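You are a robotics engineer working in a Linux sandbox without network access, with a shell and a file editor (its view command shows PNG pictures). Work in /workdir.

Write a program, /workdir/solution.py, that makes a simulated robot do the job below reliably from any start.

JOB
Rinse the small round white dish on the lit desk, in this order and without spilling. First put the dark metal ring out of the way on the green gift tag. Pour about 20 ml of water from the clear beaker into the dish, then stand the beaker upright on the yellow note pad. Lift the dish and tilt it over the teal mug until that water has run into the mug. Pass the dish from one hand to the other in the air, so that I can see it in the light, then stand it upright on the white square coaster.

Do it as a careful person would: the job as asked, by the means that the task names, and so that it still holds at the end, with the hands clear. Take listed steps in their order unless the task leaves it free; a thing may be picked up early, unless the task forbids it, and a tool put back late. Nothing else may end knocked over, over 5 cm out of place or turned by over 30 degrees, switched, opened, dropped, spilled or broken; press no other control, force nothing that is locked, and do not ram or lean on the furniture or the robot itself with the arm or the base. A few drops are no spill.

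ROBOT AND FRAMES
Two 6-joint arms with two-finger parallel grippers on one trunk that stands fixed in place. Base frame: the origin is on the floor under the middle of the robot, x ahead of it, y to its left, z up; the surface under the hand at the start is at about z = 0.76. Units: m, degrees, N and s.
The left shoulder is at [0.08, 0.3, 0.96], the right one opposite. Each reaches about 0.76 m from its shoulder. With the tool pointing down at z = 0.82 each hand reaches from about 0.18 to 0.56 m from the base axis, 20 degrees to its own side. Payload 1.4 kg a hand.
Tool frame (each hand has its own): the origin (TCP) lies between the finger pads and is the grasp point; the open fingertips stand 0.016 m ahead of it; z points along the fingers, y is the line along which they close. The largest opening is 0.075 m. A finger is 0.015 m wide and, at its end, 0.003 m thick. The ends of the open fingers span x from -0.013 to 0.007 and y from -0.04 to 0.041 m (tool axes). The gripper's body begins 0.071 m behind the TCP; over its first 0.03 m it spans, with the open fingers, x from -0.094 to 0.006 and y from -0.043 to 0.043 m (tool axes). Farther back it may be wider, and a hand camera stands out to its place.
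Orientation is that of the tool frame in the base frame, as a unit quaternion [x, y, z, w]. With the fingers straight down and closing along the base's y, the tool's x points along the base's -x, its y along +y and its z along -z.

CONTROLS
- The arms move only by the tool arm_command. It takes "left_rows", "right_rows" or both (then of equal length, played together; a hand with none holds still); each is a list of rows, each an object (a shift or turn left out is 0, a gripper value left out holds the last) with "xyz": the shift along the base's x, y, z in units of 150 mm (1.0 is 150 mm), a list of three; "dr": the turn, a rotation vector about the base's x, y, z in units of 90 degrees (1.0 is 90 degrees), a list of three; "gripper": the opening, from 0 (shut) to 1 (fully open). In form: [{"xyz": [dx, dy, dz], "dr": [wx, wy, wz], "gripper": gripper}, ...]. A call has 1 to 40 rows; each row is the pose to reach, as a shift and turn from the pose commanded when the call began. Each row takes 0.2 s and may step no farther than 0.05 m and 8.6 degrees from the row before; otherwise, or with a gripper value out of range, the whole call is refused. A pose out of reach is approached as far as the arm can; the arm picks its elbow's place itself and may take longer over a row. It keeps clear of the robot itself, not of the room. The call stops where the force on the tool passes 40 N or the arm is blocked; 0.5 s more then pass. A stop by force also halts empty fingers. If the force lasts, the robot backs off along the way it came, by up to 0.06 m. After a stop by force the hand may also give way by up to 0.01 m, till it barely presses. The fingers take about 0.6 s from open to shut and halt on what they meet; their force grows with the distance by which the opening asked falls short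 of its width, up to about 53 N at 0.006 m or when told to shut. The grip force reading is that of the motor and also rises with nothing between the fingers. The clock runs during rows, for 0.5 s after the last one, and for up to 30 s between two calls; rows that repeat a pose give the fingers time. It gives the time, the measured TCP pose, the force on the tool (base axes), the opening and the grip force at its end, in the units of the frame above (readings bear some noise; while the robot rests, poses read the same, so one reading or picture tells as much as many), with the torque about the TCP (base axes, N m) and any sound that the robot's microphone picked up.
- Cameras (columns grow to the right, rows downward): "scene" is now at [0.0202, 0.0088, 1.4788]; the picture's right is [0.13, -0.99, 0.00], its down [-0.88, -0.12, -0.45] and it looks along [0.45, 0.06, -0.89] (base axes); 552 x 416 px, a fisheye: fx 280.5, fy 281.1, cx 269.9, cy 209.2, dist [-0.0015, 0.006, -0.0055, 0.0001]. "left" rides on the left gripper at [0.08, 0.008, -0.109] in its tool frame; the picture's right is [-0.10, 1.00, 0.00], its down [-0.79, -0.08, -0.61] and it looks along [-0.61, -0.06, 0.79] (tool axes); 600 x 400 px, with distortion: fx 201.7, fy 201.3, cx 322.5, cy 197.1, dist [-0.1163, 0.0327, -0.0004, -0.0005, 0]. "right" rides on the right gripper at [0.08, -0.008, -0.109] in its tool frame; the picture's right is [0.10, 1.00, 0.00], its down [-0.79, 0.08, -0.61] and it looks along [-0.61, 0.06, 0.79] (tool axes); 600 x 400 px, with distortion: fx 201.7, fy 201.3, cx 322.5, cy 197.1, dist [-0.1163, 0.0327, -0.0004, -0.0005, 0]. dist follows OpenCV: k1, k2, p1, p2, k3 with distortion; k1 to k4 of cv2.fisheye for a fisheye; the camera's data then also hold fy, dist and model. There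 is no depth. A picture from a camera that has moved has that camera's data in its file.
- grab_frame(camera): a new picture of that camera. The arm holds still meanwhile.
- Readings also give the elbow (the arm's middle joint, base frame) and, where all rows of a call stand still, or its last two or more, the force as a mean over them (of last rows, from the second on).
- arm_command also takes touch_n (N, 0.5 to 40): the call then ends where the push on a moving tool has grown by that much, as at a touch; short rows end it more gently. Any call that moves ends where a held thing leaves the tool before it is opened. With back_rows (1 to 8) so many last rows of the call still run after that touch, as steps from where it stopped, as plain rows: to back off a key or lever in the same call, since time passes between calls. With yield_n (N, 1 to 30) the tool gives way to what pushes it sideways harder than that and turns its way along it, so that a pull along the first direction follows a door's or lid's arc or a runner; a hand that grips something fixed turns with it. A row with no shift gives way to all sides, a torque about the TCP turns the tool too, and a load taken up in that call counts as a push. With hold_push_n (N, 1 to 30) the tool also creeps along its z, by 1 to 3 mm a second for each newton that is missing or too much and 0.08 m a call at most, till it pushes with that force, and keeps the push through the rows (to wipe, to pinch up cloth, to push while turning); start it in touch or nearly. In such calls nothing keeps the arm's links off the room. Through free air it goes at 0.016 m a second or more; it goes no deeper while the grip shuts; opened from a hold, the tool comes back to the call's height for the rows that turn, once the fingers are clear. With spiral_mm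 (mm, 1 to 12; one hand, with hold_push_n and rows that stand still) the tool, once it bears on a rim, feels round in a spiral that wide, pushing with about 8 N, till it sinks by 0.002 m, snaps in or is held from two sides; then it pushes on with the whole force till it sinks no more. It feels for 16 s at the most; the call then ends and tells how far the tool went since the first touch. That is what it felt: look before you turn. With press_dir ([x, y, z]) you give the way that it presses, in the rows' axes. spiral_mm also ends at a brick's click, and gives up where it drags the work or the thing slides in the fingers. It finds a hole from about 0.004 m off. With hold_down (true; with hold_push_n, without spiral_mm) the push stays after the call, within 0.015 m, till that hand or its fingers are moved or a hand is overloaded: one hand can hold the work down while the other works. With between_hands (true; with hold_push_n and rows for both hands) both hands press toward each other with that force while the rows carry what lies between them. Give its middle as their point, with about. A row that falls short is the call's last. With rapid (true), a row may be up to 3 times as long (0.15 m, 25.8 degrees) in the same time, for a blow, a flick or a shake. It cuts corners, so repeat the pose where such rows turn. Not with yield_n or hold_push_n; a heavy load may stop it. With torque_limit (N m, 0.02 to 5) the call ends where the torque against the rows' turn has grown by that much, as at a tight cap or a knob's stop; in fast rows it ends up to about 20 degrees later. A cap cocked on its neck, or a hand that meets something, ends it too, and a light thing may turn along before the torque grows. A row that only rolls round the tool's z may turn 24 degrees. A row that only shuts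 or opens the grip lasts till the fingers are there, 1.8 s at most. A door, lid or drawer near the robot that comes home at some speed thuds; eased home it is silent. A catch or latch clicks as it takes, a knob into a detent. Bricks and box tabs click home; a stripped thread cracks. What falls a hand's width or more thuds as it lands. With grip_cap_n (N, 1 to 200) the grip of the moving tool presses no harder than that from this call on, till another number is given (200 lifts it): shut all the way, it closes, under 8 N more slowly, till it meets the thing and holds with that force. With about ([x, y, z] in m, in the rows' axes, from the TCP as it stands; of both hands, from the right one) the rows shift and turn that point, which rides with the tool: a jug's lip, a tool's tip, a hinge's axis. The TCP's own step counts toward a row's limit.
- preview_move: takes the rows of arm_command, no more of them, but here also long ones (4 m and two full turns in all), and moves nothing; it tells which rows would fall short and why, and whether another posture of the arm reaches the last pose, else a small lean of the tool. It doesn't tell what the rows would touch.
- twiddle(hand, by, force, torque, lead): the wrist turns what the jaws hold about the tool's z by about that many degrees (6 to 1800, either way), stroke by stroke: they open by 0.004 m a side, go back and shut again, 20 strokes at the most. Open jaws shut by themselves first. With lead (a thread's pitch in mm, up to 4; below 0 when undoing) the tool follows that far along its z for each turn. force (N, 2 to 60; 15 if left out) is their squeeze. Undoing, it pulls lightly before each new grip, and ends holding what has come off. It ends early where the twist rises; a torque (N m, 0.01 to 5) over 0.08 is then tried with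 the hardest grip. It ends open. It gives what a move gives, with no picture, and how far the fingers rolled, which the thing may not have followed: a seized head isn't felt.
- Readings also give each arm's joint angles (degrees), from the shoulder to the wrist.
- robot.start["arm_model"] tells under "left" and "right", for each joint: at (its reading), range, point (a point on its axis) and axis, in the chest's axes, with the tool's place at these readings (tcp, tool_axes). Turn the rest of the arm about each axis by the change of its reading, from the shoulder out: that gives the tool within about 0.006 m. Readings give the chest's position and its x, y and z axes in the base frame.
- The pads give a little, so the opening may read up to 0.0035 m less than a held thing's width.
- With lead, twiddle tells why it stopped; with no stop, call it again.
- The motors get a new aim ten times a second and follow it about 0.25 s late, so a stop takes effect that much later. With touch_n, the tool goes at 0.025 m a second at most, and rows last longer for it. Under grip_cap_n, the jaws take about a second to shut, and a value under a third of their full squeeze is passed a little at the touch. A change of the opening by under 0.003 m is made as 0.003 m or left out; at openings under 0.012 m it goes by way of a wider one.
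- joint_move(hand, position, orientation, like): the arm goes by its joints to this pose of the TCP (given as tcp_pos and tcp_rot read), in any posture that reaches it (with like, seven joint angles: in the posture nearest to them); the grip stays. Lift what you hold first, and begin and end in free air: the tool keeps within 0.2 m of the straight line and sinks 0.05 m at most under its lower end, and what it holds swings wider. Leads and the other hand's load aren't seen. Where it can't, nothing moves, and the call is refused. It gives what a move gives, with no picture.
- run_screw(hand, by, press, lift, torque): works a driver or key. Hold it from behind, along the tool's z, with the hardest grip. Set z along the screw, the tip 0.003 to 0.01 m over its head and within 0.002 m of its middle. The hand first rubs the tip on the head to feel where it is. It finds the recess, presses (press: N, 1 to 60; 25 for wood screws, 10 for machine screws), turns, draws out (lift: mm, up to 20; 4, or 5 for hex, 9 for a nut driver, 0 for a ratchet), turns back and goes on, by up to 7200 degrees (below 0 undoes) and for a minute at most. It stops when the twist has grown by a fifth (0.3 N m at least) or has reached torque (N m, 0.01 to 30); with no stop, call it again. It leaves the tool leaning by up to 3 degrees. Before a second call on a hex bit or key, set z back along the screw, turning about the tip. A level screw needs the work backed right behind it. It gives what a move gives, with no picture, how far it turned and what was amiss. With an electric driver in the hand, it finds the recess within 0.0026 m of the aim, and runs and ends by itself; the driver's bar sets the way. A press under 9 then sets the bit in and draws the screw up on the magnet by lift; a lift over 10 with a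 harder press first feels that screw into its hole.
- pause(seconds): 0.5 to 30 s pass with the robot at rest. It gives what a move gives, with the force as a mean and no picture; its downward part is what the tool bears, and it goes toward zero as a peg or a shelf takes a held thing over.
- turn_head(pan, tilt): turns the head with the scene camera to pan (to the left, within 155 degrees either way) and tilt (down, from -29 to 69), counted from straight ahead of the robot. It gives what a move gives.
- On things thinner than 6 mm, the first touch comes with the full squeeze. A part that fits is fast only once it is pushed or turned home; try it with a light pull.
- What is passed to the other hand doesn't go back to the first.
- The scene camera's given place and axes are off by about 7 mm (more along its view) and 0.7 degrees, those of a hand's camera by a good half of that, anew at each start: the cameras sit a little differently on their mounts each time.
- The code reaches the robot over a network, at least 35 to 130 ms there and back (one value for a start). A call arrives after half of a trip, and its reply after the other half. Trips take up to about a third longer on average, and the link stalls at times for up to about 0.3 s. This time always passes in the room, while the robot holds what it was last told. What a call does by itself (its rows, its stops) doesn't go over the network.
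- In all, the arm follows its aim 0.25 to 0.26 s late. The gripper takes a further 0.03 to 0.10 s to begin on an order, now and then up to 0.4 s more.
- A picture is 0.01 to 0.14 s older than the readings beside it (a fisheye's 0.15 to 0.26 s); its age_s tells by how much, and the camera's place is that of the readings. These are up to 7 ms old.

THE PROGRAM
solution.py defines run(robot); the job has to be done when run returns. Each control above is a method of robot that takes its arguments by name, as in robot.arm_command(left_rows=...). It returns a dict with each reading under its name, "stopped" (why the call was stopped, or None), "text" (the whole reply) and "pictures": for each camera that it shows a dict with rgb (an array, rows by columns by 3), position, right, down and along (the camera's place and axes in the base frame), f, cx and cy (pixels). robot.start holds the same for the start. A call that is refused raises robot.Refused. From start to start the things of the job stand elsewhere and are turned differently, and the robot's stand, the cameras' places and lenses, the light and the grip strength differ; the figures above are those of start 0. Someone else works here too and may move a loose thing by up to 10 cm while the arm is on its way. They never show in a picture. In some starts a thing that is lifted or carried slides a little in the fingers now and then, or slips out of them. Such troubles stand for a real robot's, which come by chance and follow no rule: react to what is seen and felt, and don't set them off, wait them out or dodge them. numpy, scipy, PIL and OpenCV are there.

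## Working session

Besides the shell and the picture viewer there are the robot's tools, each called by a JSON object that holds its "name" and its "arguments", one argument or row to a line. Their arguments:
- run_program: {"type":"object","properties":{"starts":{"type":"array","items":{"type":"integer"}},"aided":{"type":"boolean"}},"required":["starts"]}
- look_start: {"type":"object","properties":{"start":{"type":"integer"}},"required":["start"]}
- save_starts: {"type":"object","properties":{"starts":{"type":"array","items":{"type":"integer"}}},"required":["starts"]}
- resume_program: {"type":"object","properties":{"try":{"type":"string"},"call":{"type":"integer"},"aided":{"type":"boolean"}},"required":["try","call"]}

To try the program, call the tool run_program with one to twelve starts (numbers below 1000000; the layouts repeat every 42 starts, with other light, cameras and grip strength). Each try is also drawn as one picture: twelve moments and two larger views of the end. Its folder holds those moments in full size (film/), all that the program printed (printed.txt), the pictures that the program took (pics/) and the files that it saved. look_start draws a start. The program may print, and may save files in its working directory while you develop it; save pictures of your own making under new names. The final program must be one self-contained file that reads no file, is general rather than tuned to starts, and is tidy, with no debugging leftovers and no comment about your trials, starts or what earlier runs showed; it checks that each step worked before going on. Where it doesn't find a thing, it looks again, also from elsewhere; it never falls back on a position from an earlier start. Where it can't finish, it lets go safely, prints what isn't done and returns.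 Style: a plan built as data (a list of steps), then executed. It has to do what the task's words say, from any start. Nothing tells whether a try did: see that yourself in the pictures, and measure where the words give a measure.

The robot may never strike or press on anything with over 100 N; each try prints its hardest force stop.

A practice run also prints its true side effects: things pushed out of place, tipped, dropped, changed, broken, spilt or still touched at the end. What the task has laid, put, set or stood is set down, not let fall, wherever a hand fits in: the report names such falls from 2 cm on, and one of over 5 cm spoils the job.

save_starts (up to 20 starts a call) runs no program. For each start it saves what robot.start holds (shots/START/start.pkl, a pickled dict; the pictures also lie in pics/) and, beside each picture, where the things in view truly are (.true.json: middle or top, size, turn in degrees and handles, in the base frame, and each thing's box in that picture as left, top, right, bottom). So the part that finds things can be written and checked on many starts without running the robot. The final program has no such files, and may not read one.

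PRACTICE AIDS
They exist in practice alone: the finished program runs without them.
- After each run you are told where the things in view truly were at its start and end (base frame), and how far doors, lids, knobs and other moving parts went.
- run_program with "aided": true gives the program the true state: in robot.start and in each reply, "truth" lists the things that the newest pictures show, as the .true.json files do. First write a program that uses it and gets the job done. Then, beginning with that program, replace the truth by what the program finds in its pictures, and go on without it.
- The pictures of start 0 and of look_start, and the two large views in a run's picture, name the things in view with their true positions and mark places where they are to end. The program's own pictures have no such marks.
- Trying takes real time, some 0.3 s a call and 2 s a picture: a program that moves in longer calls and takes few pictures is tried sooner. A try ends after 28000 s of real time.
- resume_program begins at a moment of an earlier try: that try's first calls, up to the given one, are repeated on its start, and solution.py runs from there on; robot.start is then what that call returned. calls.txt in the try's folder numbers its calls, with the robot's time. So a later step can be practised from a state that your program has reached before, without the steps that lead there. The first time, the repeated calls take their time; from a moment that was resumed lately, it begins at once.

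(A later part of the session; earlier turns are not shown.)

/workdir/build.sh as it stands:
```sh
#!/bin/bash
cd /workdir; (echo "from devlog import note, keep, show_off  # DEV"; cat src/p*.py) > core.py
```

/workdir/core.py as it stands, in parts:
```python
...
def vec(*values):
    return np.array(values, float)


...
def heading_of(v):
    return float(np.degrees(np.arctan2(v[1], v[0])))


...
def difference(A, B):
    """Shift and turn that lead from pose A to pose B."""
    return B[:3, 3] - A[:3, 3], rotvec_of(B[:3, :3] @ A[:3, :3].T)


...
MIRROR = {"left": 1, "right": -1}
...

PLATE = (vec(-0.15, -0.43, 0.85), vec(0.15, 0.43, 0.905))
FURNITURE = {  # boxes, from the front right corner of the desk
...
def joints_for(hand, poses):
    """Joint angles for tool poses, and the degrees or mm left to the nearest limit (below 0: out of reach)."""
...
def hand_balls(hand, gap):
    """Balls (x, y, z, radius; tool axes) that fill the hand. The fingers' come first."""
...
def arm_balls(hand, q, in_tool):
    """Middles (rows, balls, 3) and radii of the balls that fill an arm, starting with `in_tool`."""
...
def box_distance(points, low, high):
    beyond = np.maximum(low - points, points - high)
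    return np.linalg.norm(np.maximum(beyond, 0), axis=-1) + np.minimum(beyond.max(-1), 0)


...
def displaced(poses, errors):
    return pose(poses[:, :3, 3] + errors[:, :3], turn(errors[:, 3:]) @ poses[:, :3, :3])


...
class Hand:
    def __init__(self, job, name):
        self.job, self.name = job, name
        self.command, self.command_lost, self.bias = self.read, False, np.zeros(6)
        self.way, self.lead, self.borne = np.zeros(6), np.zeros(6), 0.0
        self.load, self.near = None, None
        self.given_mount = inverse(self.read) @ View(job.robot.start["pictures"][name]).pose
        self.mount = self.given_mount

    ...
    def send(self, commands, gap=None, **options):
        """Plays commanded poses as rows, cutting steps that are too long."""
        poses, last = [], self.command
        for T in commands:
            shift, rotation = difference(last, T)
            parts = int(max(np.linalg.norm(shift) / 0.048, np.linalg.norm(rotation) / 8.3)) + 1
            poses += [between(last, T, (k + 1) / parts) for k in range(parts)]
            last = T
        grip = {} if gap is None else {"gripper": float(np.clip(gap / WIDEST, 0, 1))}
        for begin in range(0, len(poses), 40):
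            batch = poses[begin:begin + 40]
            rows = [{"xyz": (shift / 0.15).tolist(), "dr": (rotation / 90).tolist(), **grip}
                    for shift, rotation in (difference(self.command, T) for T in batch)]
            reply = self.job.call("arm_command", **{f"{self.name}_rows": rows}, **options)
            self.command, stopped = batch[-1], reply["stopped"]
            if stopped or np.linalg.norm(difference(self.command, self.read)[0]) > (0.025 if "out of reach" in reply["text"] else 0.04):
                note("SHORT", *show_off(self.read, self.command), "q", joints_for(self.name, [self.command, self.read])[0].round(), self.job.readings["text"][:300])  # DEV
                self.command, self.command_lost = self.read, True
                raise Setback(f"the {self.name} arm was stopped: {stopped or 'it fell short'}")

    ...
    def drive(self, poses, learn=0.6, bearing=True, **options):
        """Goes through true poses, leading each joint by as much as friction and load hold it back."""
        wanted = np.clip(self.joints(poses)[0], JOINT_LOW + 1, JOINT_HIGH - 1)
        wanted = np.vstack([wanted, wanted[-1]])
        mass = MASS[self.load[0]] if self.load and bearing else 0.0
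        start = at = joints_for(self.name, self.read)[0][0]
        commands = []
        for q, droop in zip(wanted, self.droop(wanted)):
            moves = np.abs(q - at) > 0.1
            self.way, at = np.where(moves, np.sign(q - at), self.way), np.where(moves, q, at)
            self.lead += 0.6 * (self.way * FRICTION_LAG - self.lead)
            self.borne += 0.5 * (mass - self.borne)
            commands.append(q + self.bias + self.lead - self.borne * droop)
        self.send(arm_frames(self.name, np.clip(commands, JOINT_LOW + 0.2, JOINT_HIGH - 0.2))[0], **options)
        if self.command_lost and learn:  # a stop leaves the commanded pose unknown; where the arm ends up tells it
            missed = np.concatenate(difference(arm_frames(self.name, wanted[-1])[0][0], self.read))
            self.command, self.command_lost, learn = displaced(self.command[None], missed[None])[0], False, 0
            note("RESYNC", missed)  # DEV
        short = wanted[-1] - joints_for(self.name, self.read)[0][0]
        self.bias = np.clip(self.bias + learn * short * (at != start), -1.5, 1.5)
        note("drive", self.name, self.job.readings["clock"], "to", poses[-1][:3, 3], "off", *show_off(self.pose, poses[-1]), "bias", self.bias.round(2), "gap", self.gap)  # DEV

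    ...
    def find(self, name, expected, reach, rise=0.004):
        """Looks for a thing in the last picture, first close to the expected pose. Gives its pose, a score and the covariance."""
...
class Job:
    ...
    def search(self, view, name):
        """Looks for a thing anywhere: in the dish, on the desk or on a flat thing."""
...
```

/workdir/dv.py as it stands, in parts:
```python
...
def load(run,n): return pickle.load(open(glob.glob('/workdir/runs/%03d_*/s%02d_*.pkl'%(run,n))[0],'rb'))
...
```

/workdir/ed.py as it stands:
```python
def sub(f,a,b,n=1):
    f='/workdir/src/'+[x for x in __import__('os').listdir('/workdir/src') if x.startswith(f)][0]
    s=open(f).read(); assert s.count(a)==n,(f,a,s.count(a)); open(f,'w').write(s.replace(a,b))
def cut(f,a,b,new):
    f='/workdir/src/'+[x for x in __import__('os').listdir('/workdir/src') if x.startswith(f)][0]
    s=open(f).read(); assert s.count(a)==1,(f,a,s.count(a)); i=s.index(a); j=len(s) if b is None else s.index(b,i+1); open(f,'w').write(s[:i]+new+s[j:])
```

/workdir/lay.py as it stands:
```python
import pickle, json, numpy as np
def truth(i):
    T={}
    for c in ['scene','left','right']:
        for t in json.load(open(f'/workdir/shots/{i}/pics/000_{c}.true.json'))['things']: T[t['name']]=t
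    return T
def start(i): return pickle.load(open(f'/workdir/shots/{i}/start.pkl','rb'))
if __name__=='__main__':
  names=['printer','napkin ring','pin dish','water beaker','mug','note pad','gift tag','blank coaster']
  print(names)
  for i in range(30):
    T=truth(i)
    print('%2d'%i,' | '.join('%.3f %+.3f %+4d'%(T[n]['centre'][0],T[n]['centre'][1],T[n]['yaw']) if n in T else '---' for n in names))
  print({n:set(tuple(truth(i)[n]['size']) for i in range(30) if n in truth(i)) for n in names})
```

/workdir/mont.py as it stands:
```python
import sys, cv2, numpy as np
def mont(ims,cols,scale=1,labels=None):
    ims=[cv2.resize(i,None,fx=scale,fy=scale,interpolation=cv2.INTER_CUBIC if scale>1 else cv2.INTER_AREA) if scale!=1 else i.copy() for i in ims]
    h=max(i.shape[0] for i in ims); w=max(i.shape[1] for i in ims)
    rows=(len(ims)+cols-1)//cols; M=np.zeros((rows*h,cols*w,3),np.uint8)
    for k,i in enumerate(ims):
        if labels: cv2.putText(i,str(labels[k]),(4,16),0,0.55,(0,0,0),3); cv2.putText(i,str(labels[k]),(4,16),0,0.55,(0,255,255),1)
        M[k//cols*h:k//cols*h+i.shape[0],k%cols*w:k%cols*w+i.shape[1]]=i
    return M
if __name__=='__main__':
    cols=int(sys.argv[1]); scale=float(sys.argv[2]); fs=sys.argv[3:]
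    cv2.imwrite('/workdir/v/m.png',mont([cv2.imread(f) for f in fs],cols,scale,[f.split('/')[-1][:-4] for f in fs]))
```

```bash
cd /workdir && cat > t31.py <<'E'
from dv import *
import re
o=pickle.load(open('runs/027_start12/prev.pkl','rb')); rows=[]; free=[]
for h,P,t in o:
    q,sl=joints_for(h,P); mid,rad=arm_balls(h,q,hand_balls(h,.075)); D=box_distance(mid,*PLATE)-rad
    m=re.search(r"\(row (\d+): ([^;]*); short by (\S+) m",t)
    if not m:
        if 'every' in t: k=D.min(1).argmin(); free.append((D.min(),D[k].argmin(),*mid[k,D[k].argmin()]))
        else: print(t[:200])
        continue
    k=int(m.group(1))-1
    if 'body' not in m.group(2): continue
    b=D[k].argmin(); rows.append((D[k].min()+float(m.group(3)),b,*mid[k,b],k,heading_of(P[k,:3,2])*MIRROR[h],sl[k]))
rows=np.array(rows); rows=rows[np.argsort(-rows[:,0])]; print(len(rows),len(free))
np.set_printoptions(precision=3)
print(rows[::4]); print(rows[:8]); free=np.array(free); print(free[np.argsort(free[:,0])][:15])
E
python t31.py
```

```text
139 111
[[  0.037  20.      0.196  -0.411   0.926  36.    -43.738  29.124]
 [  0.029  33.      0.178  -0.12    0.826  28.    -34.755  25.145]
 [  0.024  33.      0.178  -0.311   0.838  23.     -7.664   1.746]
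 [  0.021  33.      0.175  -0.014   0.835  22.      3.406  32.996]
 [  0.021  38.      0.163   0.264   0.965  22.      9.289   1.   ]
 [  0.019  33.      0.175  -0.194   0.839  22.     -2.899   3.595]
 [  0.018  38.      0.192  -0.203   0.944  24.    -38.113  13.682]
 [  0.017  14.      0.172   0.006   0.838  39.    -69.683  20.321]
 [  0.015  33.      0.172  -0.171   0.846  33.    -49.284  10.286]
 [  0.014  33.      0.171  -0.092   0.84   23.     -5.333  21.682]
 [  0.013  34.      0.177  -0.225   0.837  24.    -16.968  16.822]
 [  0.012  33.      0.17   -0.151   0.857  31.    -43.989   5.881]
 [  0.011  34.      0.175  -0.051   0.839  22.      7.821  32.638]
 [  0.011  34.      0.178   0.269   0.856  29.    -67.416  15.471]
 [  0.011  34.      0.177  -0.409   0.853  31.    -65.457  33.512]
 [  0.01   34.      0.177   0.17    0.843  22.     -8.799   8.741]
 [  0.01   34.      0.175  -0.357   0.891  38.    -11.921   4.521]
 [  0.009  34.      0.174   0.108   0.863  31.    -41.883  36.144]
 [  0.009  34.      0.175  -0.022   0.843  23.      1.466  34.109]
 [  0.008  34.      0.172  -0.086   0.849  23.      3.783  25.998]
 [  0.008  34.      0.173   0.018   0.863  23.     -3.686  38.404]
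 [  0.007  34.      0.172   0.09    0.855  38.    -56.16   38.279]
 [  0.006  34.      0.174  -0.169   0.857  22.     -1.254  13.737]
 [  0.005  34.      0.171   0.116   0.866  26.    -56.146  14.565]
 [  0.004  34.      0.172  -0.046   0.864  27.    -20.248  36.784]
 [  0.001  35.      0.183   0.113   0.909  31.    -32.983  13.883]
 [ -0.001  35.      0.175   0.118   0.926  29.    -37.437   9.677]
 [ -0.006  38.      0.186   0.093   0.897  22.    -34.741  16.138]
 [ -0.008  35.      0.173   0.37    0.88   37.    -57.483   5.948]
 [ -0.013  35.      0.169  -0.06    0.884  26.    -14.923  25.456]
 [ -0.016  34.      0.123  -0.288   0.907  33.     -3.164  12.951]
 [ -0.02   34.      0.112  -0.305   0.9    38.    -25.904 -11.837]
 [ -0.024  34.      0.142  -0.254   0.883  37.    -12.469   5.06 ]
 [ -0.032  34.      0.135  -0.242   0.882  37.     -5.806   9.669]
 [ -0.04   34.      0.111   0.323   0.876  35.      5.48    4.911]]
[[  0.037  20.      0.196  -0.411   0.926  36.    -43.738  29.124]
 [  0.034  33.      0.179   0.022   0.819  23.    -12.974  35.945]
 [  0.031  35.      0.212   0.049   0.916  23.     -9.442  33.529]
 [  0.03   33.      0.181  -0.215   0.833  23.     12.979   7.926]
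 [  0.029  33.      0.178  -0.12    0.826  28.    -34.755  25.145]
 [  0.028  33.      0.176   0.162   0.826  25.    -24.258  12.434]
 [  0.028  34.      0.172  -0.277   0.814  24.     14.95   10.022]
 [  0.027  33.      0.184  -0.04    0.836  22.     11.145  40.896]]
[[-0.048 34.     0.117 -0.053  0.878]
 [-0.047 34.     0.124  0.134  0.878]
 [-0.047 34.     0.122  0.123  0.879]
 [-0.046 34.     0.121  0.152  0.88 ]
 [-0.046 34.     0.125 -0.04   0.876]
 [-0.046 34.     0.125  0.047  0.88 ]
 [-0.045 34.     0.126  0.32   0.876]
 [-0.044 34.     0.121  0.06   0.873]
 [-0.044 34.     0.127  0.009  0.882]
 [-0.043 34.     0.125  0.043  0.883]
 [-0.043 34.     0.121  0.255  0.883]
 [-0.041 34.     0.127 -0.141  0.87 ]
 [-0.041 34.     0.123 -0.248  0.885]
 [-0.039 34.     0.126  0.156  0.887]
 [-0.039 34.     0.114  0.06   0.887]]
```

```bash
cd /workdir && cat > t31.py <<'E'
from dv import *
import re
o=pickle.load(open('runs/027_start12/prev.pkl','rb')); 
np.set_printoptions(precision=3)
for i,(h,P,t) in enumerate(o[:70]):
    q,sl=joints_for(h,P); mid,rad=arm_balls(h,q,hand_balls(h,.075)); D=box_distance(mid,*PLATE)-rad
    m=re.search(r"\(row (\d+): ([^;]*); short by (\S+) m",t)
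    k=int(m.group(1))-1 if m else 39
    first=np.flatnonzero(D.min(1)<.01); 
    print(h[0],'F' if m else '-',k,first[0] if len(first) else None,q[k].round(),'cam',mid[k,34],'d %.3f'%D[k].min(), (m.group(2)[-12:],m.group(3),t[t.find('row'):t.find('(')][-9:]) if m else '')
E
python t31.py
```

```text
l - 39 None [ 52.   4. 137.  23.  98.  96.] cam [0.137 0.    0.939] d 0.013 
r - 39 21 [ 78.  26.  98.  43. 136.  83.] cam [0.089 0.096 0.906] d -0.020 
l F 25 29 [ 46.  14. 163. -46. 107.  14.] cam [0.175 0.172 0.796] d 0.022 ("robot's body", '0.006', ', 39, 40 ')
r - 39 31 [ 42.   0. 145.  19.  94.  13.] cam [ 0.137 -0.206  0.904] d -0.022 
l - 39 22 [ 55. -14. 153.  16. 117.  44.] cam [0.096 0.156 0.887] d -0.039 
r - 39 None [ 28. -14. 163.   2.  70. -31.] cam [ 0.183 -0.296  0.859] d 0.012 
l - 39 24 [ 74.  17. 107.  44. 130.  69.] cam [ 0.091 -0.026  0.931] d 0.005 
r F 38 37 [ 29. -21. 170.   4.  98. -46.] cam [ 0.175 -0.357  0.891] d 0.004 ("robot's body", '0.006', 'w 39, 40 ')
l F 31 32 [ 46.   0. 150.   8.  83. -88.] cam [0.322 0.208 0.915] d 0.015 ("robot's body", '0.007', ', 39, 40 ')
r - 39 31 [-16.  -3. 152.  27.  56. -40.] cam [ 0.141 -0.372  0.874] d -0.030 
l F 39 33 [ 72.  12. 131.   4. 101. -44.] cam [0.238 0.093 0.924] d -0.020 ("robot's body", '0.004', 'row 40 ')
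r - 39 22 [ 78.  30.  96.  48. 136.  99.] cam [0.093 0.123 0.897] d -0.029 
l F 39 36 [  2. -13. 162.  14.  72. -47.] cam [0.163 0.377 0.868] d -0.008 ("robot's body", '0.008', 'row 40 ')
r F 24 25 [ 36.  27. 161. -61.  89.  37.] cam [ 0.172 -0.126  0.784] d 0.013 ("robot's body", '0.005', ', 39, 40 ')
l F 33 32 [ 18. -23. 170. -10.  69. -21.] cam [0.173 0.298 0.848] d 0.002 ("robot's body", '0.007', ', 39, 40 ')
r F 19 10 [  1.  42. 174. -93.  48. -72.] cam [ 0.308 -0.357  0.789] d -0.024 ('he shoulder)', '0.007', ', 39, 40 ')
l - 39 36 [ 61. -22. 162.  -4. 107. -17.] cam [0.164 0.23  0.894] d -0.007 
r F 24 23 [ 49.  21. 130.   9. 113.  46.] cam [ 0.175 -0.07   0.846] d 0.005 ("robot's body", '0.004', ', 39, 40 ')
l F 35 34 [ 53.  -8. 159. -25.  90.   0.] cam [0.173 0.162 0.86 ] d 0.002 ("robot's body", '0.007', ', 39, 40 ')
r F 34 25 [ 67.  11. 156. -14. 124. -37.] cam [ 0.199 -0.221  0.891] d -0.023 ("robot's body", '0.007', ', 39, 40 ')
l - 39 33 [  -4.  -47.  169.   36.   53. -112.] cam [0.244 0.38  0.914] d -0.023 
r - 39 None [ 67.  -1. 129.  23.  94. -56.] cam [ 0.26  -0.121  0.991] d 0.015 
l - 39 None [ 26. -16. 147.  32.  87. -10.] cam [0.146 0.289 0.942] d 0.016 
r F 36 None [-51.  -2. 142.  46.  42.  -9.] cam [ 0.121 -0.348  0.962] d 0.033 ("robot's body", '0.004', ', 39, 40 ')
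l - 39 30 [ 56.  -7. 147.   7.  99.  14.] cam [0.133 0.166 0.898] d -0.028 
r - 39 30 [-19.  -1. 154.  25.  47.   7.] cam [ 0.124 -0.28   0.926] d 0.000 
l - 39 34 [ 32. -15. 154.  18.  84. -15.] cam [0.156 0.283 0.902] d -0.015 
r F 23 24 [ 63.  14. 153. -41. 142.  19.] cam [ 0.177 -0.104  0.811] d 0.010 ("robot's body", '0.004', ', 39, 40 ')
l F 38 37 [-25. -25. 161.  36.  33. -80.] cam [0.172 0.386 0.856] d 0.001 ("robot's body", '0.006', 'w 39, 40 ')
r F 33 33 [-23. -28. 174.  -2.  30. -50.] cam [ 0.176 -0.361  0.824] d 0.006 ("robot's body", '0.006', ', 39, 40 ')
l F 35 25 [ 65.  26. 156. -63. 106.   9.] cam [0.161 0.089 0.778] d -0.018 ("robot's body", '0.006', ', 39, 40 ')
r F 38 25 [  3. -57. 166.  27.  75. -15.] cam [ 0.111 -0.326  0.899] d -0.027 ("robot's body", '0.007', 'w 39, 40 ')
l F 39 None [ 56.  13. 149. -18.  86.  -5.] cam [0.176 0.158 0.827] d 0.012 ("robot's body", '0.004', 'row 40 ')
r - 39 23 [ 73.  30. 101.  33. 121.  61.] cam [0.099 0.06  0.887] d -0.039 
l F 23 23 [ 69.  33. 125. -24. 137.  36.] cam [ 0.174 -0.026  0.785] d 0.007 ("robot's body", '0.006', ', 39, 40 ')
r F 28 33 [ 53.  20. 150. -33. 102.  13.] cam [ 0.176 -0.132  0.797] d 0.024 ("robot's body", '0.005', ', 39, 40 ')
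l F 16 33 [ 22.  16. 174. -75. 110.   9.] cam [0.216 0.243 0.791] d 0.013 ('he shoulder)', '0.004', ', 39, 40 ')
r F 37 36 [ -31.  -18.  162.   36.   41. -121.] cam [ 0.221 -0.436  0.863] d 0.003 ('he shoulder)', '0.006', ', 39, 40 ')
l - 39 None [ 66.  24. 107.  30.  91. -21.] cam [0.224 0.069 0.931] d 0.011 
r F 27 26 [ 56.  37. 105.  26. 106.  51.] cam [0.174 0.012 0.856] d 0.003 ("robot's body", '0.007', ', 39, 40 ')
l - 39 39 [ -10.  -18.  156.   38.   74. -103.] cam [0.235 0.441 0.918] d 0.009 
r F 37 20 [ 78.  -0. 165. -19. 151. -15.] cam [ 0.135 -0.242  0.882] d -0.036 ("robot's body", '0.004', ', 39, 40 ')
l F 26 25 [-26. -17. 160.   4.  54. -43.] cam [0.175 0.409 0.861] d 0.004 ("robot's body", '0.005', ', 39, 40 ')
r F 23 12 [ 50.  21. 171. -68. 136.   3.] cam [ 0.175 -0.217  0.785] d -0.010 ("robot's body", '0.004', ', 39, 40 ')
l F 34 32 [ 34.   8. 148.   6.  89.  -2.] cam [0.168 0.24  0.866] d -0.003 ("robot's body", '0.004', ', 39, 40 ')
r F 29 29 [ 66.  29. 139. -46.  90. -72.] cam [ 0.317 -0.037  0.875] d 0.008 ("robot's body", '0.008', ', 39, 40 ')
l - 39 28 [ 57.  27. 134. -16.  85.  84.] cam [ 0.125 -0.04   0.876] d -0.046 
r - 39 None [ 60.  -8. 136.  15.  98.  10.] cam [ 0.144 -0.136  0.941] d 0.015 
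l F 16 11 [  4.  27. 174. -84.  88.  -1.] cam [0.218 0.298 0.773] d -0.001 ('he shoulder)', '0.005', ', 39, 40 ')
r F 23 24 [ 43.  -6. 167. -37. 112.  14.] cam [ 0.178 -0.185  0.832] d 0.012 ("robot's body", '0.003', ', 39, 40 ')
l - 39 24 [ 74. -12. 146.  -0. 130.  32.] cam [0.105 0.092 0.904] d -0.022 
r - 39 25 [ 67. -15. 158.  -8. 121.  27.] cam [ 0.107 -0.141  0.87 ] d -0.041 
l F 27 26 [ 70.  14. 133. -29. 129.  19.] cam [ 0.173 -0.004  0.866] d 0.002 ("robot's body", '0.005', ', 39, 40 ')
r - 39 27 [ 51.   3. 135.  30. 105.  49.] cam [ 0.114 -0.109  0.923] d -0.003 
l F 24 23 [ 61.  18. 132. -10. 122.  33.] cam [0.172 0.04  0.838] d 0.004 ("robot's body", '0.007', ', 39, 40 ')
r F 34 25 [ 24. -47. 160.  21.  90.   0.] cam [ 0.13  -0.277  0.921] d -0.005 ("robot's body", '0.005', ', 39, 40 ')
l F 35 37 [ -12.  -14.  163.   20.   76. -113.] cam [0.254 0.446 0.904] d 0.016 ("robot's body", '0.003', ', 39, 40 ')
r F 24 23 [ 59.  18. 129. -11. 112.  44.] cam [0.172 0.007 0.861] d 0.001 ("robot's body", '0.007', ', 39, 40 ')
l F 24 24 [ 51.   7. 152. -22. 116.  25.] cam [0.171 0.13  0.83 ] d 0.008 ("robot's body", '0.008', ', 39, 40 ')
r F 23 24 [ 62.  20. 137. -21. 126.  31.] cam [ 0.176 -0.043  0.819] d 0.014 ("robot's body", '0.005', ', 39, 40 ')
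l - 39 24 [ 73.   7. 133.   4. 124.  37.] cam [0.105 0.043 0.883] d -0.043 
r F 23 22 [ 62.   1. 149. -15. 147.  40.] cam [ 0.172 -0.086  0.849] d 0.001 ("robot's body", '0.007', ', 39, 40 ')
l - 39 31 [ 55. -14. 155.  -2.  97.   8.] cam [0.137 0.181 0.885] d -0.034 
r - 39 35 [-25. -32. 161.  39.  36. -75.] cam [ 0.161 -0.387  0.87 ] d -0.010 
l - 39 28 [ 66.  26. 107.  31. 105.  41.] cam [0.122 0.001 0.909] d -0.017 
r - 39 37 [  7. -34. 161.  26.  60. -44.] cam [ 0.167 -0.347  0.895] d -0.004 
l - 39 31 [ 61.  23. 122.  18.  99.  25.] cam [0.139 0.074 0.879] d -0.032 
r F 22 22 [ 62.  11. 138.  -2. 145.  52.] cam [ 0.175 -0.051  0.839] d 0.006 ("robot's body", '0.005', ', 39, 40 ')
l F 20 25 [ 37.  13. 174. -70. 132.  19.] cam [0.199 0.204 0.793] d 0.017 ('he shoulder)', '0.006', ', 39, 40 ')
r - 39 None [ 63.  -1. 135.  26. 114. 110.] cam [0.122 0.032 0.948] d 0.013 
```

```bash
cd /workdir && python - <<'E'
from ed import *
sub('p4','PLATE = (vec(-0.15, -0.43, 0.85), vec(0.15, 0.43, 0.905))','TRUNK = (vec(-0.15, -0.43, 0.6), vec(0.168, 0.43, 0.895))')
sub('p4','*PLATE','*TRUNK')
sub('p6','self.command, self.command_lost, self.bias = self.read, False, np.zeros(6)','self.command, self.unsure_moves, self.bias = self.read, 0, np.zeros(6)')
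sub('p6','''            self.command, stopped = batch[-1], reply["stopped"]
            if stopped or np.linalg.norm(difference(self.command, self.read)[0]) > (0.025 if "out of reach" in reply["text"] else 0.04):
''','''            self.command, stopped, cut_short = batch[-1], reply["stopped"], "out of reach" in reply["text"]
            if cut_short:
                self.unsure_moves = 2
            if stopped or np.linalg.norm(difference(self.command, self.read)[0]) > (0.025 if cut_short else 0.04):
''')
sub('p6','self.command, self.command_lost = self.read, True','self.command, self.unsure_moves = self.read, 2')
sub('p6','''        if self.command_lost and learn:  # a stop leaves the commanded pose unknown; where the arm ends up tells it
''','''        if self.unsure_moves and learn:  # a stop leaves the commanded pose unknown; where the arm ends up tells it
''')
sub('p6','''            self.command, self.command_lost, learn = displaced(self.command[None], missed[None])[0], False, 0
''','''            self.command, self.unsure_moves, learn = displaced(self.command[None], missed[None])[0], self.unsure_moves - 1, 0
''')
E
./build.sh; (python offl.py > v/offl.txt &) ; cat t18.py | head -30; python t18.py; cat v/offl.txt
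```

```text
from offl import *
import sys
for i in (range(30) if len(sys.argv)<2 else map(int,sys.argv[1:])):
    job=mock(i); L=[]; core.note=lambda *a:L.append(a); t=time.time(); out='%2d'%i
    try:
        job.put('ring',pose(job.place('tag')),.002)
        job.put('beaker',pose(job.place('pad')+.012*UP),.002); t=time.time(); L.clear()
        h,g=plan_dish(job); out+=' dish %s pitch %2.0f cam %2.0f %s %.1fs'%(h.name[0],-np.degrees(np.arcsin(g[2,2])),np.sign(np.cross(g[:3,2],g[:3,0])[2]),L[-1][0][10:],time.time()-t)
        del job.room.things['dish']; h.load='dish',inverse(g); r=job.room_now().supposing()
        c,hd,sd=best_emptying(h,r,g,heading_of(g[:3,2])); out+=' | tip %.1f hd %4.0f side %3.0f'%(c,hd,sd-heading_of(-g[:3,3])); t=time.time()
        c,T,g2=best_passing(h,r,g,last_grips(job.other(h),r)); d=T@h.load[1]; out+=' | pass %.1f at %.2f tilt %3.0f give %4.0f take %4.0f pitch %2.0f'%(c,d[0,3],np.degrees(np.arcsin(d[0,2])),heading_of(d[:3,3]-T[:3,3]),heading_of(d[:3,3]-(d@g2)[:3,3]),-np.degrees(np.arcsin(g2[2,2])))
        c,th=best_set_down(job.other(h),r,'dish',inverse(g2),'coaster'); out+=' | put %.1f off %2.0f lean %2.0f'%(c,np.hypot(*th[:2,3])*1000,angle_between(th[:3,2],UP))
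    except Setback as e: out+=' | '+str(e)
    print(out,flush=True)
 0 dish l pitch 45 cam -1 total 2.03 3.0s | tip 0.3 hd -127 side -60 | pass 1.0 at 0.47 tilt   0 give -110 take   60 pitch 48 | put 0.3 off  0 lean  0
 1 dish l pitch 45 cam -1 total 3.05 4.8s | tip 0.4 hd -127 side -60 | pass 2.0 at 0.47 tilt   0 give -110 take   60 pitch 47 | put 1.3 off  0 lean  0
 2 dish r pitch 48 cam  1 total 4.20 5.9s | tip 0.6 hd  -53 side -60 | pass 3.4 at 0.47 tilt -20 give   96 take  -51 pitch 47 | put 1.4 off 15 lean  0
 3 dish l pitch 48 cam -1 total 1.77 3.2s | tip 0.6 hd -140 side -80 | pass 1.0 at 0.42 tilt   0 give  -90 take   80 pitch 46 | put 0.1 off  0 lean  0
 4 dish l pitch 48 cam -1 total 2.29 2.9s | tip 0.6 hd -132 side -80 | pass 1.5 at 0.47 tilt   0 give  -90 take   80 pitch 46 | put 0.6 off  0 lean  0
 5 dish l pitch 45 cam -1 total 6.91 8.0s | tip 3.9 hd -120 side -80 | pass 2.3 at 0.42 tilt  -0 give -120 take   60 pitch 47 | put 1.5 off  0 lean  0
 6 dish r pitch 45 cam  1 total 5.01 1.9s | tip 1.4 hd  -62 side -80 | pass 2.9 at 0.47 tilt   0 give  110 take  -60 pitch 48 | put 2.2 off  0 lean  8
 7 dish l pitch 48 cam -1 total 3.40 6.7s | tip 0.6 hd -135 side -80 | pass 2.6 at 0.42 tilt  -0 give -100 take   70 pitch 47 | put 1.5 off  0 lean  0
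 8 dish r pitch 48 cam  1 total 2.04 3.4s | tip 0.4 hd  101 side  60 | pass 1.1 at 0.42 tilt  -0 give  100 take  -70 pitch 47 | put 0.2 off  0 lean  0
 9 dish r pitch 48 cam  1 total 2.18 4.1s | tip 0.4 hd  101 side  60 | pass 1.2 at 0.42 tilt  -0 give  100 take  -70 pitch 47 | put 0.3 off  0 lean  0
10 dish l pitch 45 cam -1 total 2.94 2.8s | tip 0.3 hd -131 side -60 | pass 1.9 at 0.47 tilt   0 give -110 take   60 pitch 47 | put 1.0 off  0 lean  0
11 dish l pitch 48 cam -1 total 1.83 3.8s | tip 0.6 hd -132 side -80 | pass 1.1 at 0.47 tilt   0 give  -90 take   80 pitch 46 | put 0.1 off  0 lean  0
12 dish r pitch 48 cam  1 total 1.77 3.0s | tip 0.3 hd   81 side  60 | pass 1.0 at 0.42 tilt   0 give  100 take  -70 pitch 48 | put 0.2 off  0 lean  0
13 dish r pitch 45 cam  1 total 2.53 3.9s | tip 0.9 hd  -44 side -80 | pass 0.9 at 0.42 tilt   0 give   90 take  -80 pitch 48 | put 0.1 off  0 lean  0
14 dish l pitch 45 cam -1 total 2.40 2.8s | tip 0.3 hd -136 side -60 | pass 1.4 at 0.47 tilt  -0 give -110 take   60 pitch 47 | put 0.6 off  0 lean  0
15 dish l pitch 45 cam -1 total 2.33 2.9s | tip 0.3 hd -131 side -60 | pass 1.3 at 0.47 tilt   0 give -110 take   60 pitch 48 | put 0.4 off  0 lean  0
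16 dish l pitch 45 cam -1 total 2.73 4.1s | tip 0.3 hd -125 side -40 | pass 1.7 at 0.42 tilt  -0 give -120 take   60 pitch 48 | put 1.0 off  0 lean  0
17 dish l pitch 45 cam -1 total 2.82 3.9s | tip 0.6 hd -141 side -80 | pass 1.5 at 0.47 tilt  -0 give -110 take   60 pitch 47 | put 0.7 off  0 lean  0
18 dish r pitch 48 cam  1 total 2.19 3.6s | tip 0.3 hd   98 side  60 | pass 1.7 at 0.47 tilt   0 give   80 take -100 pitch 40 | put 0.2 off  0 lean  0
19 dish l pitch 48 cam -1 total 2.14 2.8s | tip 0.6 hd -137 side -80 | pass 1.4 at 0.47 tilt   0 give  -90 take   80 pitch 46 | put 0.4 off  0 lean  0
20 dish r pitch 48 cam  1 total 4.65 6.6s | tip 0.4 hd  102 side  60 | pass 3.6 at 0.47 tilt -20 give   77 take  -68 pitch 47 | put 1.8 off 15 lean  0
21 dish l pitch 45 cam -1 total 2.77 4.2s | tip 0.3 hd -127 side -60 | pass 1.8 at 0.47 tilt   0 give -110 take   60 pitch 47 | put 0.9 off  0 lean  0
22 dish r pitch 48 cam -1 total 2.44 3.0s | tip 0.5 hd  -69 side -60 | pass 1.7 at 0.47 tilt   0 give   60 take -100 pitch 46 | put 0.2 off  0 lean  0
23 dish l pitch 45 cam -1 total 2.92 4.2s | tip 0.4 hd -140 side -40 | pass 1.8 at 0.42 tilt  -0 give -120 take   50 pitch 46 | put 0.7 off  0 lean  0
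24 dish l pitch 45 cam -1 total 2.99 3.9s | tip 0.4 hd -145 side -40 | pass 1.9 at 0.42 tilt   0 give -120 take   50 pitch 46 | put 0.8 off  0 lean  0
25 dish l pitch 48 cam -1 total 2.78 5.9s | tip 0.5 hd -130 side -60 | pass 2.0 at 0.42 tilt  -0 give -100 take   70 pitch 47 | put 1.0 off  0 lean  0
26 dish r pitch 45 cam  1 total 2.44 4.1s | tip 0.2 hd   93 side  40 | pass 1.5 at 0.47 tilt  -0 give  110 take  -60 pitch 47 | put 0.6 off  0 lean  0
27 dish l pitch 48 cam -1 total 2.74 4.4s | tip 0.7 hd -125 side -80 | pass 1.9 at 0.42 tilt   0 give -100 take   70 pitch 47 | put 0.9 off  0 lean  0
28 dish r pitch 48 cam  1 total 2.09 4.1s | tip 0.6 hd  -59 side -60 | pass 1.2 at 0.42 tilt   0 give  100 take  -70 pitch 47 | put 0.3 off  0 lean  0
29 dish l pitch 45 cam -1 total 3.82 2.4s | tip 0.6 hd -133 side -80 | pass 2.5 at 0.52 tilt   0 give -100 take   80 pitch 46 | put 1.6 off  0 lean  0
 0 | ring left  pitch 46 z 0.024 head  -28 pick 0.05 put 1.65 off 10.4 head   -9 | beaker left  pitch 28 z 0.065 head   -3 pick 1.28 put 0.09 off  0.0 head   -9 3.1s
 1 | ring left  pitch 42 z 0.023 head   12 pick 1.30 put 1.09 off  7.3 head  -17 | beaker left  pitch 28 z 0.065 head   -8 pick 1.30 put 0.07 off  0.0 head  -22 3.0s
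 2 | ring right pitch 52 z 0.024 head   39 pick 0.02 put 0.18 off  0.0 head   34 | beaker left  pitch 28 z 0.065 head   -3 pick 1.28 put 0.09 off  0.0 head   -9 2.1s
 3 | ring right pitch 46 z 0.024 head   38 pick 0.03 put 0.23 off  0.0 head   37 | beaker left  pitch 28 z 0.065 head  -52 pick 1.43 put 0.09 off  0.0 head  -19 2.6s
 4 | ring left  pitch 46 z 0.024 head  -28 pick 0.05 put 0.94 off  7.3 head   -6 | beaker left  pitch 28 z 0.065 head   -3 pick 1.28 put 0.07 off  0.0 head  -18 3.9s
 5 | ring left  pitch 46 z 0.024 head    3 pick 1.17 put 0.19 off  0.0 head  -26 | beaker left  pitch 28 z 0.065 head  -50 pick 1.45 put 0.07 off  0.0 head  -25 2.7s
 6 | ring right pitch 42 z 0.023 head   29 pick 0.03 put 1.70 off 10.4 head   32 | beaker right pitch 28 z 0.065 head   42 pick 1.11 put 0.20 off  0.0 head   18 4.1s
 7 | ring left  pitch 46 z 0.024 head  -27 pick 0.07 put 0.26 off  0.0 head  -32 | beaker left  pitch 28 z 0.065 head  -50 pick 1.52 put 0.07 off  0.0 head  -23 2.9s
 8 | ring left  pitch 52 z 0.024 head  -32 pick 0.09 put 0.31 off  0.0 head  -36 | beaker left  pitch 28 z 0.065 head  -52 pick 1.43 put 0.13 off  0.0 head  -10 2.4s
 9 | ring right pitch 46 z 0.024 head   43 pick 0.44 put 0.93 off  0.0 head   74 | beaker left  pitch 28 z 0.065 head  -53 pick 1.39 put 0.13 off  0.0 head  -10 2.8s
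10 | ring left  pitch 42 z 0.023 head   27 pick 2.64 put 0.86 off  0.0 head  -28 | beaker left  pitch 28 z 0.065 head  -29 pick 1.14 put 0.07 off  0.0 head  -23 3.0s
11 | ring left  pitch 46 z 0.024 head  -28 pick 0.05 put 5.59 off 23.6 head  -24 | beaker left  pitch 28 z 0.065 head   -3 pick 1.28 put 0.09 off  0.0 head   -9 3.7s
12 | ring right pitch 46 z 0.024 head   43 pick 0.32 put 0.46 off  7.3 head   27 | beaker left  pitch 28 z 0.065 head  -60 pick 1.34 put 0.20 off  0.0 head   -9 2.6s
13 | ring left  pitch 46 z 0.024 head  -27 pick 0.07 put 0.50 off  0.0 head   -9 | beaker left  pitch 28 z 0.065 head  -50 pick 1.52 put 0.09 off  0.0 head  -11 2.9s
14 | ring right pitch 46 z 0.024 head   14 pick 0.64 put 4.48 off 10.6 head   25 | beaker left  pitch 28 z 0.065 head  -35 pick 1.13 put 0.07 off  0.0 head  -28 3.4s
15 | ring right pitch 42 z 0.023 head   19 pick 2.18 put 1.24 off  7.3 head   22 | beaker left  pitch 28 z 0.065 head  -30 pick 1.15 put 0.13 off  0.0 head   -8 3.5s
16 | ring right pitch 46 z 0.024 head    8 pick 1.90 put 0.59 off  0.0 head   63 | beaker left  pitch 28 z 0.065 head  -57 pick 1.53 put 0.10 off  1.0 head  -11 2.5s
17 | ring right pitch 46 z 0.024 head   29 pick 0.02 put 0.24 off  0.0 head   36 | beaker left  pitch 28 z 0.065 head  -29 pick 1.13 put 0.15 off  1.0 head  -13 2.6s
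18 | ring right pitch 42 z 0.023 head   39 pick 0.11 put 2.30 off 16.6 head   23 | beaker left  pitch 28 z 0.065 head  -16 pick 1.30 put 0.13 off  0.0 head   -8 5.0s
19 | ring right pitch 46 z 0.024 head   39 pick 0.17 put 0.27 off  0.0 head   34 | beaker left  pitch 28 z 0.065 head  -20 pick 1.27 put 0.13 off  0.0 head   -8 2.4s
20 | ring left  pitch 46 z 0.024 head  -28 pick 0.05 put 0.47 off  0.0 head  -25 | beaker left  pitch 28 z 0.065 head   -3 pick 1.28 put 0.09 off  0.0 head   -9 3.2s
21 | ring left  pitch 52 z 0.024 head  -28 pick 0.05 put 0.91 off  7.3 head   -4 | beaker left  pitch 28 z 0.065 head   -3 pick 1.28 put 0.09 off  0.0 head   -9 2.8s
22 | ring left  pitch 52 z 0.024 head  -33 pick 0.07 put 0.86 off  7.3 head    5 | beaker left  pitch 28 z 0.055 head  -24 pick 1.97 put 8.82 off  1.4 head   18 2.8s
23 | ring left  pitch 52 z 0.024 head   13 pick 1.33 put 0.28 off  0.0 head    0 | beaker left  pitch 28 z 0.065 head  -64 pick 1.65 put 0.07 off  0.0 head  -21 4.3s
24 | ring left  pitch 46 z 0.024 head   18 pick 3.47 put 0.79 off  7.5 head   -3 | beaker left  pitch 28 z 0.065 head  -54 pick 1.40 put 0.07 off  0.0 head  -30 3.0s
25 | ring left  pitch 46 z 0.024 head   13 pick 1.69 put 0.51 off  0.0 head  -24 | beaker left  pitch 28 z 0.065 head  -57 pick 1.54 put 0.07 off  0.0 head  -23 3.2s
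26 | ring right pitch 42 z 0.023 head   34 pick 0.07 put 1.16 off  7.3 head   41 | beaker left  pitch 28 z 0.065 head  -28 pick 1.16 put 0.13 off  0.0 head   -8 2.7s
27 | ring right pitch 46 z 0.024 head   58 pick 0.35 put 0.52 off  7.3 head   37 | beaker left  pitch 28 z 0.065 head  -53 pick 1.37 put 0.09 off  0.0 head  -18 2.4s
28 | ring left  pitch 46 z 0.024 head  -32 pick 0.11 put 0.97 off  0.0 head    9 | beaker left  pitch 28 z 0.065 head  -52 pick 1.43 put 0.13 off  0.0 head  -10 2.8s
29 | ring right pitch 46 z 0.024 head   31 pick 0.02 put 0.57 off  7.5 head   39 | beaker left  pitch 28 z 0.065 head  -21 pick 1.11 put 0.09 off  1.0 head  -12 2.6s
```

{"name": "run_program", "arguments": {
  "starts": [18,19,20,21,22,23,24,25,26,27,28,29]
}}

```text
start 18: the program ran to its end; ended at 261 s after 145 calls; force stops 0; side effects: none; picture: runs/028_start18/film.png
truly, at the start (base frame, m): napkin ring middle [0.47, -0.02, 0.773], turned -90.0 degrees; gift tag middle [0.699, -0.029, 0.761], turned -20.0 degrees; water beaker middle [0.427, 0.083, 0.815], turned -7.0 degrees; pin dish middle [0.47, -0.02, 0.773], turned -90.0 degrees; note pad middle [0.565, 0.115, 0.766], turned -90.0 degrees; mug middle [0.496, -0.204, 0.807], turned 88.0 degrees; blank coaster middle [0.623, -0.142, 0.762], turned -177.0 degrees; copy paper stack middle [0.587, 0.31, 0.776], turned -90.0 degrees; bookplate middle [0.55, -0.45, 0.761], turned -94.0 degrees; desk light switch middle [0.638, -0.208, 0.866], slid to 0.012 (shut 0.0, open 0.012); stapler head middle [0.518, -0.59, 0.808], turned to -0.0 degrees (shut 0.0, open 12.0); desk top drawer middle [0.597, 0.173, 0.663], slid to 0.0 (shut 0.0, open 0.368); stapler middle [0.52, -0.59, 0.78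], turned -90.0 degrees; folded glasses middle [0.48, 0.61, 0.781], turned -140.0 degrees; printer middle [0.661, 0.31, 0.834], turned -90.0 degrees; computer power button middle [0.538, 0.65, 0.874], slid to -0.0 (shut 0.0, open 0.002)
truly, at the end (base frame, m): napkin ring middle [0.692, -0.034, 0.77], turned -106.0 degrees; gift tag middle [0.699, -0.029, 0.761], turned -20.0 degrees; water beaker middle [0.569, 0.117, 0.827], turned 1.0 degrees; pin dish middle [0.622, -0.143, 0.777], turned 6.0 degrees; note pad middle [0.565, 0.115, 0.766], turned -90.0 degrees; mug middle [0.496, -0.204, 0.807], turned 88.0 degrees; blank coaster middle [0.623, -0.142, 0.762], turned -177.0 degrees; bookplate middle [0.55, -0.45, 0.761], turned -94.0 degrees; stapler head middle [0.518, -0.59, 0.808], turned to -0.0 degrees (shut 0.0, open 12.0); copy paper stack middle [0.587, 0.31, 0.776], turned -90.0 degrees; stapler middle [0.52, -0.59, 0.78], turned -90.0 degrees; desk light switch middle [0.638, -0.208, 0.866], slid to 0.012 (shut 0.0, open 0.012); printer test page button middle [0.68, 0.415, 0.912], slid to -0.0 (shut 0.0, open 0.002); printer power button middle [0.68, 0.445, 0.912], slid to -0.0 (shut 0.0, open 0.002); hole punch lever middle [0.537, -0.72, 0.883], turned to -0.0 degrees (shut 0.0, open 32.0)
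truly, parts that move: desk light switch slides from 0 (shut) to 12 (open) mm: 12 at the start, 12 to 12 on the way, 12 at the end; stapler head turns from 0 (shut) to 12 (open) degrees: -0 at the start, -0 to -0 on the way, -0 at the end; desk top drawer slides from 0 (shut) to 368 (open) mm: 0 at the start, 0 to 0 on the way, 0 at the end; computer power button slides from 0 (shut) to 2 (open) mm: -0 at the start, -0 to -0 on the way, -0 at the end; hole punch lever turns from 0 (shut) to 32 (open) degrees: -0 at the start, -0 to -0 on the way, -0 at the end; desk middle drawer slides from 0 (shut) to 368 (open) mm: 0 at the start, 0 to 0 on the way, 0 at the end; printer test page button slides from 0 (shut) to 2 (open) mm: -0 at the start, -0 to -0 on the way, -0 at the end; printer toner lid turns from 0 (shut) to 80 (open) degrees: -0 at the start, -0 to -0 on the way, -0 at the end

start 19: the program ran to its end; ended at 253 s after 142 calls; force stops 0; side effects: none; picture: runs/028_start19/film.png
truly, at the start (base frame, m): napkin ring middle [0.47, -0.02, 0.773], turned -90.0 degrees; gift tag middle [0.593, -0.014, 0.761], turned 99.0 degrees; water beaker middle [0.436, 0.085, 0.815], turned 101.0 degrees; pin dish middle [0.47, -0.02, 0.773], turned -90.0 degrees; note pad middle [0.565, 0.115, 0.766], turned -90.0 degrees; mug middle [0.447, -0.177, 0.807], turned 128.0 degrees; blank coaster middle [0.711, 0.002, 0.762], turned -66.0 degrees; copy paper stack middle [0.587, 0.31, 0.776], turned -90.0 degrees; bookplate middle [0.55, -0.45, 0.761], turned -94.0 degrees; desk light switch middle [0.638, -0.208, 0.866], slid to 0.012 (shut 0.0, open 0.012); printer test page button middle [0.68, 0.415, 0.912], slid to -0.0 (shut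 0.0, open 0.002); printer power button middle [0.68, 0.445, 0.912], slid to -0.0 (shut 0.0, open 0.002); stapler head middle [0.518, -0.59, 0.808], turned to -0.0 degrees (shut 0.0, open 12.0); desk top drawer middle [0.597, 0.173, 0.663], slid to 0.0 (shut 0.0, open 0.368); stapler middle [0.52, -0.59, 0.78], turned -90.0 degrees; folded glasses middle [0.48, 0.61, 0.781], turned -140.0 degrees
truly, at the end (base frame, m): napkin ring middle [0.596, -0.013, 0.77], turned -95.0 degrees; gift tag middle [0.593, -0.014, 0.761], turned 99.0 degrees; water beaker middle [0.567, 0.116, 0.827], turned 113.0 degrees; pin dish middle [0.698, -0.004, 0.777], turned 163.0 degrees; note pad middle [0.565, 0.115, 0.766], turned -90.0 degrees; mug middle [0.447, -0.177, 0.807], turned 128.0 degrees; blank coaster middle [0.711, 0.002, 0.762], turned -66.0 degrees; bookplate middle [0.55, -0.45, 0.761], turned -94.0 degrees; stapler head middle [0.518, -0.59, 0.808], turned to -0.0 degrees (shut 0.0, open 12.0); copy paper stack middle [0.587, 0.31, 0.776], turned -90.0 degrees; stapler middle [0.52, -0.59, 0.78], turned -90.0 degrees; desk light switch middle [0.638, -0.208, 0.866], slid to 0.012 (shut 0.0, open 0.012); printer test page button middle [0.68, 0.415, 0.912], slid to -0.0 (shut 0.0, open 0.002); printer power button middle [0.68, 0.445, 0.912], slid to -0.0 (shut 0.0, open 0.002); hole punch lever middle [0.537, -0.72, 0.883], turned to -0.0 degrees (shut 0.0, open 32.0)
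truly, parts that move: desk light switch slides from 0 (shut) to 12 (open) mm: 12 at the start, 12 to 12 on the way, 12 at the end; printer test page button slides from 0 (shut) to 2 (open) mm: -0 at the start, -0 to -0 on the way, -0 at the end; printer power button slides from 0 (shut) to 2 (open) mm: -0 at the start, -0 to -0 on the way, -0 at the end; stapler head turns from 0 (shut) to 12 (open) degrees: -0 at the start, -0 to -0 on the way, -0 at the end; desk top drawer slides from 0 (shut) to 368 (open) mm: 0 at the start, 0 to 0 on the way, 0 at the end; computer power button slides from 0 (shut) to 2 (open) mm: -0 at the start, -0 to -0 on the way, -0 at the end; hole punch lever turns from 0 (shut) to 32 (open) degrees: -0 at the start, -0 to -0 on the way, -0 at the end; desk middle drawer slides from 0 (shut) to 368 (open) mm: 0 at the start, 0 to 0 on the way, 0 at the end

start 20: the program ran to its end; ended at 269 s after 144 calls; force stops 0; side effects: none; picture: runs/028_start20/film.png
truly, at the start (base frame, m): napkin ring middle [0.47, 0.03, 0.773], turned -90.0 degrees; gift tag middle [0.64, 0.027, 0.761], turned 14.0 degrees; water beaker middle [0.47, 0.17, 0.815], turned -90.0 degrees; pin dish middle [0.47, 0.03, 0.773], turned -90.0 degrees; note pad middle [0.565, 0.165, 0.766], turned -90.0 degrees; mug middle [0.495, -0.088, 0.807], turned 84.0 degrees; blank coaster middle [0.613, -0.106, 0.762], turned 5.0 degrees; bookplate middle [0.55, -0.4, 0.761], turned -94.0 degrees; copy paper stack middle [0.587, 0.36, 0.776], turned -90.0 degrees; stapler head middle [0.518, -0.54, 0.808], turned to -0.0 degrees (shut 0.0, open 12.0); desk light switch middle [0.638, -0.158, 0.866], slid to 0.012 (shut 0.0, open 0.012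); stapler middle [0.52, -0.54, 0.78], turned -90.0 degrees; desk top drawer middle [0.597, 0.223, 0.663], slid to 0.0 (shut 0.0, open 0.368); printer test page button middle [0.68, 0.465, 0.912], slid to -0.0 (shut 0.0, open 0.002); printer power button middle [0.68, 0.495, 0.912], slid to -0.0 (shut 0.0, open 0.002); printer middle [0.661, 0.36, 0.834], turned -90.0 degrees
truly, at the end (base frame, m): napkin ring middle [0.642, 0.026, 0.77], turned -81.0 degrees; gift tag middle [0.64, 0.027, 0.761], turned 14.0 degrees; water beaker middle [0.568, 0.166, 0.827], turned -58.0 degrees; pin dish middle [0.6, -0.111, 0.777], turned -10.0 degrees; note pad middle [0.565, 0.165, 0.766], turned -90.0 degrees; mug middle [0.495, -0.088, 0.807], turned 84.0 degrees; blank coaster middle [0.613, -0.106, 0.762], turned 5.0 degrees; stapler head middle [0.518, -0.54, 0.808], turned to -0.0 degrees (shut 0.0, open 12.0); bookplate middle [0.55, -0.4, 0.761], turned -94.0 degrees; stapler middle [0.52, -0.54, 0.78], turned -90.0 degrees; copy paper stack middle [0.587, 0.36, 0.776], turned -90.0 degrees; hole punch lever middle [0.537, -0.67, 0.883], turned to -0.0 degrees (shut 0.0, open 32.0); printer test page button middle [0.68, 0.465, 0.912], slid to -0.0 (shut 0.0, open 0.002); printer power button middle [0.68, 0.495, 0.912], slid to -0.0 (shut 0.0, open 0.002); desk light switch middle [0.638, -0.158, 0.866], slid to 0.012 (shut 0.0, open 0.012); hole punch ram middle [0.56, -0.67, 0.797], slid to -0.0 (shut 0.0, open 0.016)
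truly, parts that move: stapler head turns from 0 (shut) to 12 (open) degrees: -0 at the start, -0 to -0 on the way, -0 at the end; desk light switch slides from 0 (shut) to 12 (open) mm: 12 at the start, 12 to 12 on the way, 12 at the end; desk top drawer slides from 0 (shut) to 368 (open) mm: 0 at the start, 0 to 0 on the way, 0 at the end; printer test page button slides from 0 (shut) to 2 (open) mm: -0 at the start, -0 to -0 on the way, -0 at the end; printer power button slides from 0 (shut) to 2 (open) mm: -0 at the start, -0 to -0 on the way, -0 at the end; hole punch lever turns from 0 (shut) to 32 (open) degrees: -0 at the start, -0 to -0 on the way, -0 at the end; desk middle drawer slides from 0 (shut) to 368 (open) mm: 0 at the start, 0 to 0 on the way, 0 at the end; hole punch ram slides from 0 (shut) to 16 (open) mm: -0 at the start, -0 to -0 on the way, -0 at the end

start 21: the program ran to its end; ended at 245 s after 139 calls; force stops 0; side effects: none; picture: runs/028_start21/film.png
truly, at the start (base frame, m): napkin ring middle [0.47, 0.03, 0.773], turned -90.0 degrees; gift tag middle [0.59, 0.085, 0.761], turned -90.0 degrees; water beaker middle [0.47, 0.17, 0.815], turned -90.0 degrees; pin dish middle [0.47, 0.03, 0.773], turned -90.0 degrees; note pad middle [0.565, 0.165, 0.766], turned -90.0 degrees; mug middle [0.495, -0.131, 0.807], turned -100.0 degrees; blank coaster middle [0.63, -0.007, 0.762], turned 75.0 degrees; bookplate middle [0.55, -0.4, 0.761], turned -94.0 degrees; copy paper stack middle [0.587, 0.36, 0.776], turned -90.0 degrees; stapler head middle [0.518, -0.54, 0.808], turned to -0.0 degrees (shut 0.0, open 12.0); desk light switch middle [0.638, -0.158, 0.866], slid to 0.012 (shut 0.0, open 0.012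); stapler middle [0.52, -0.54, 0.78], turned -90.0 degrees; desk top drawer middle [0.597, 0.223, 0.663], slid to 0.0 (shut 0.0, open 0.368); printer test page button middle [0.68, 0.465, 0.912], slid to -0.0 (shut 0.0, open 0.002); printer power button middle [0.68, 0.495, 0.912], slid to -0.0 (shut 0.0, open 0.002); printer middle [0.661, 0.36, 0.834], turned -90.0 degrees
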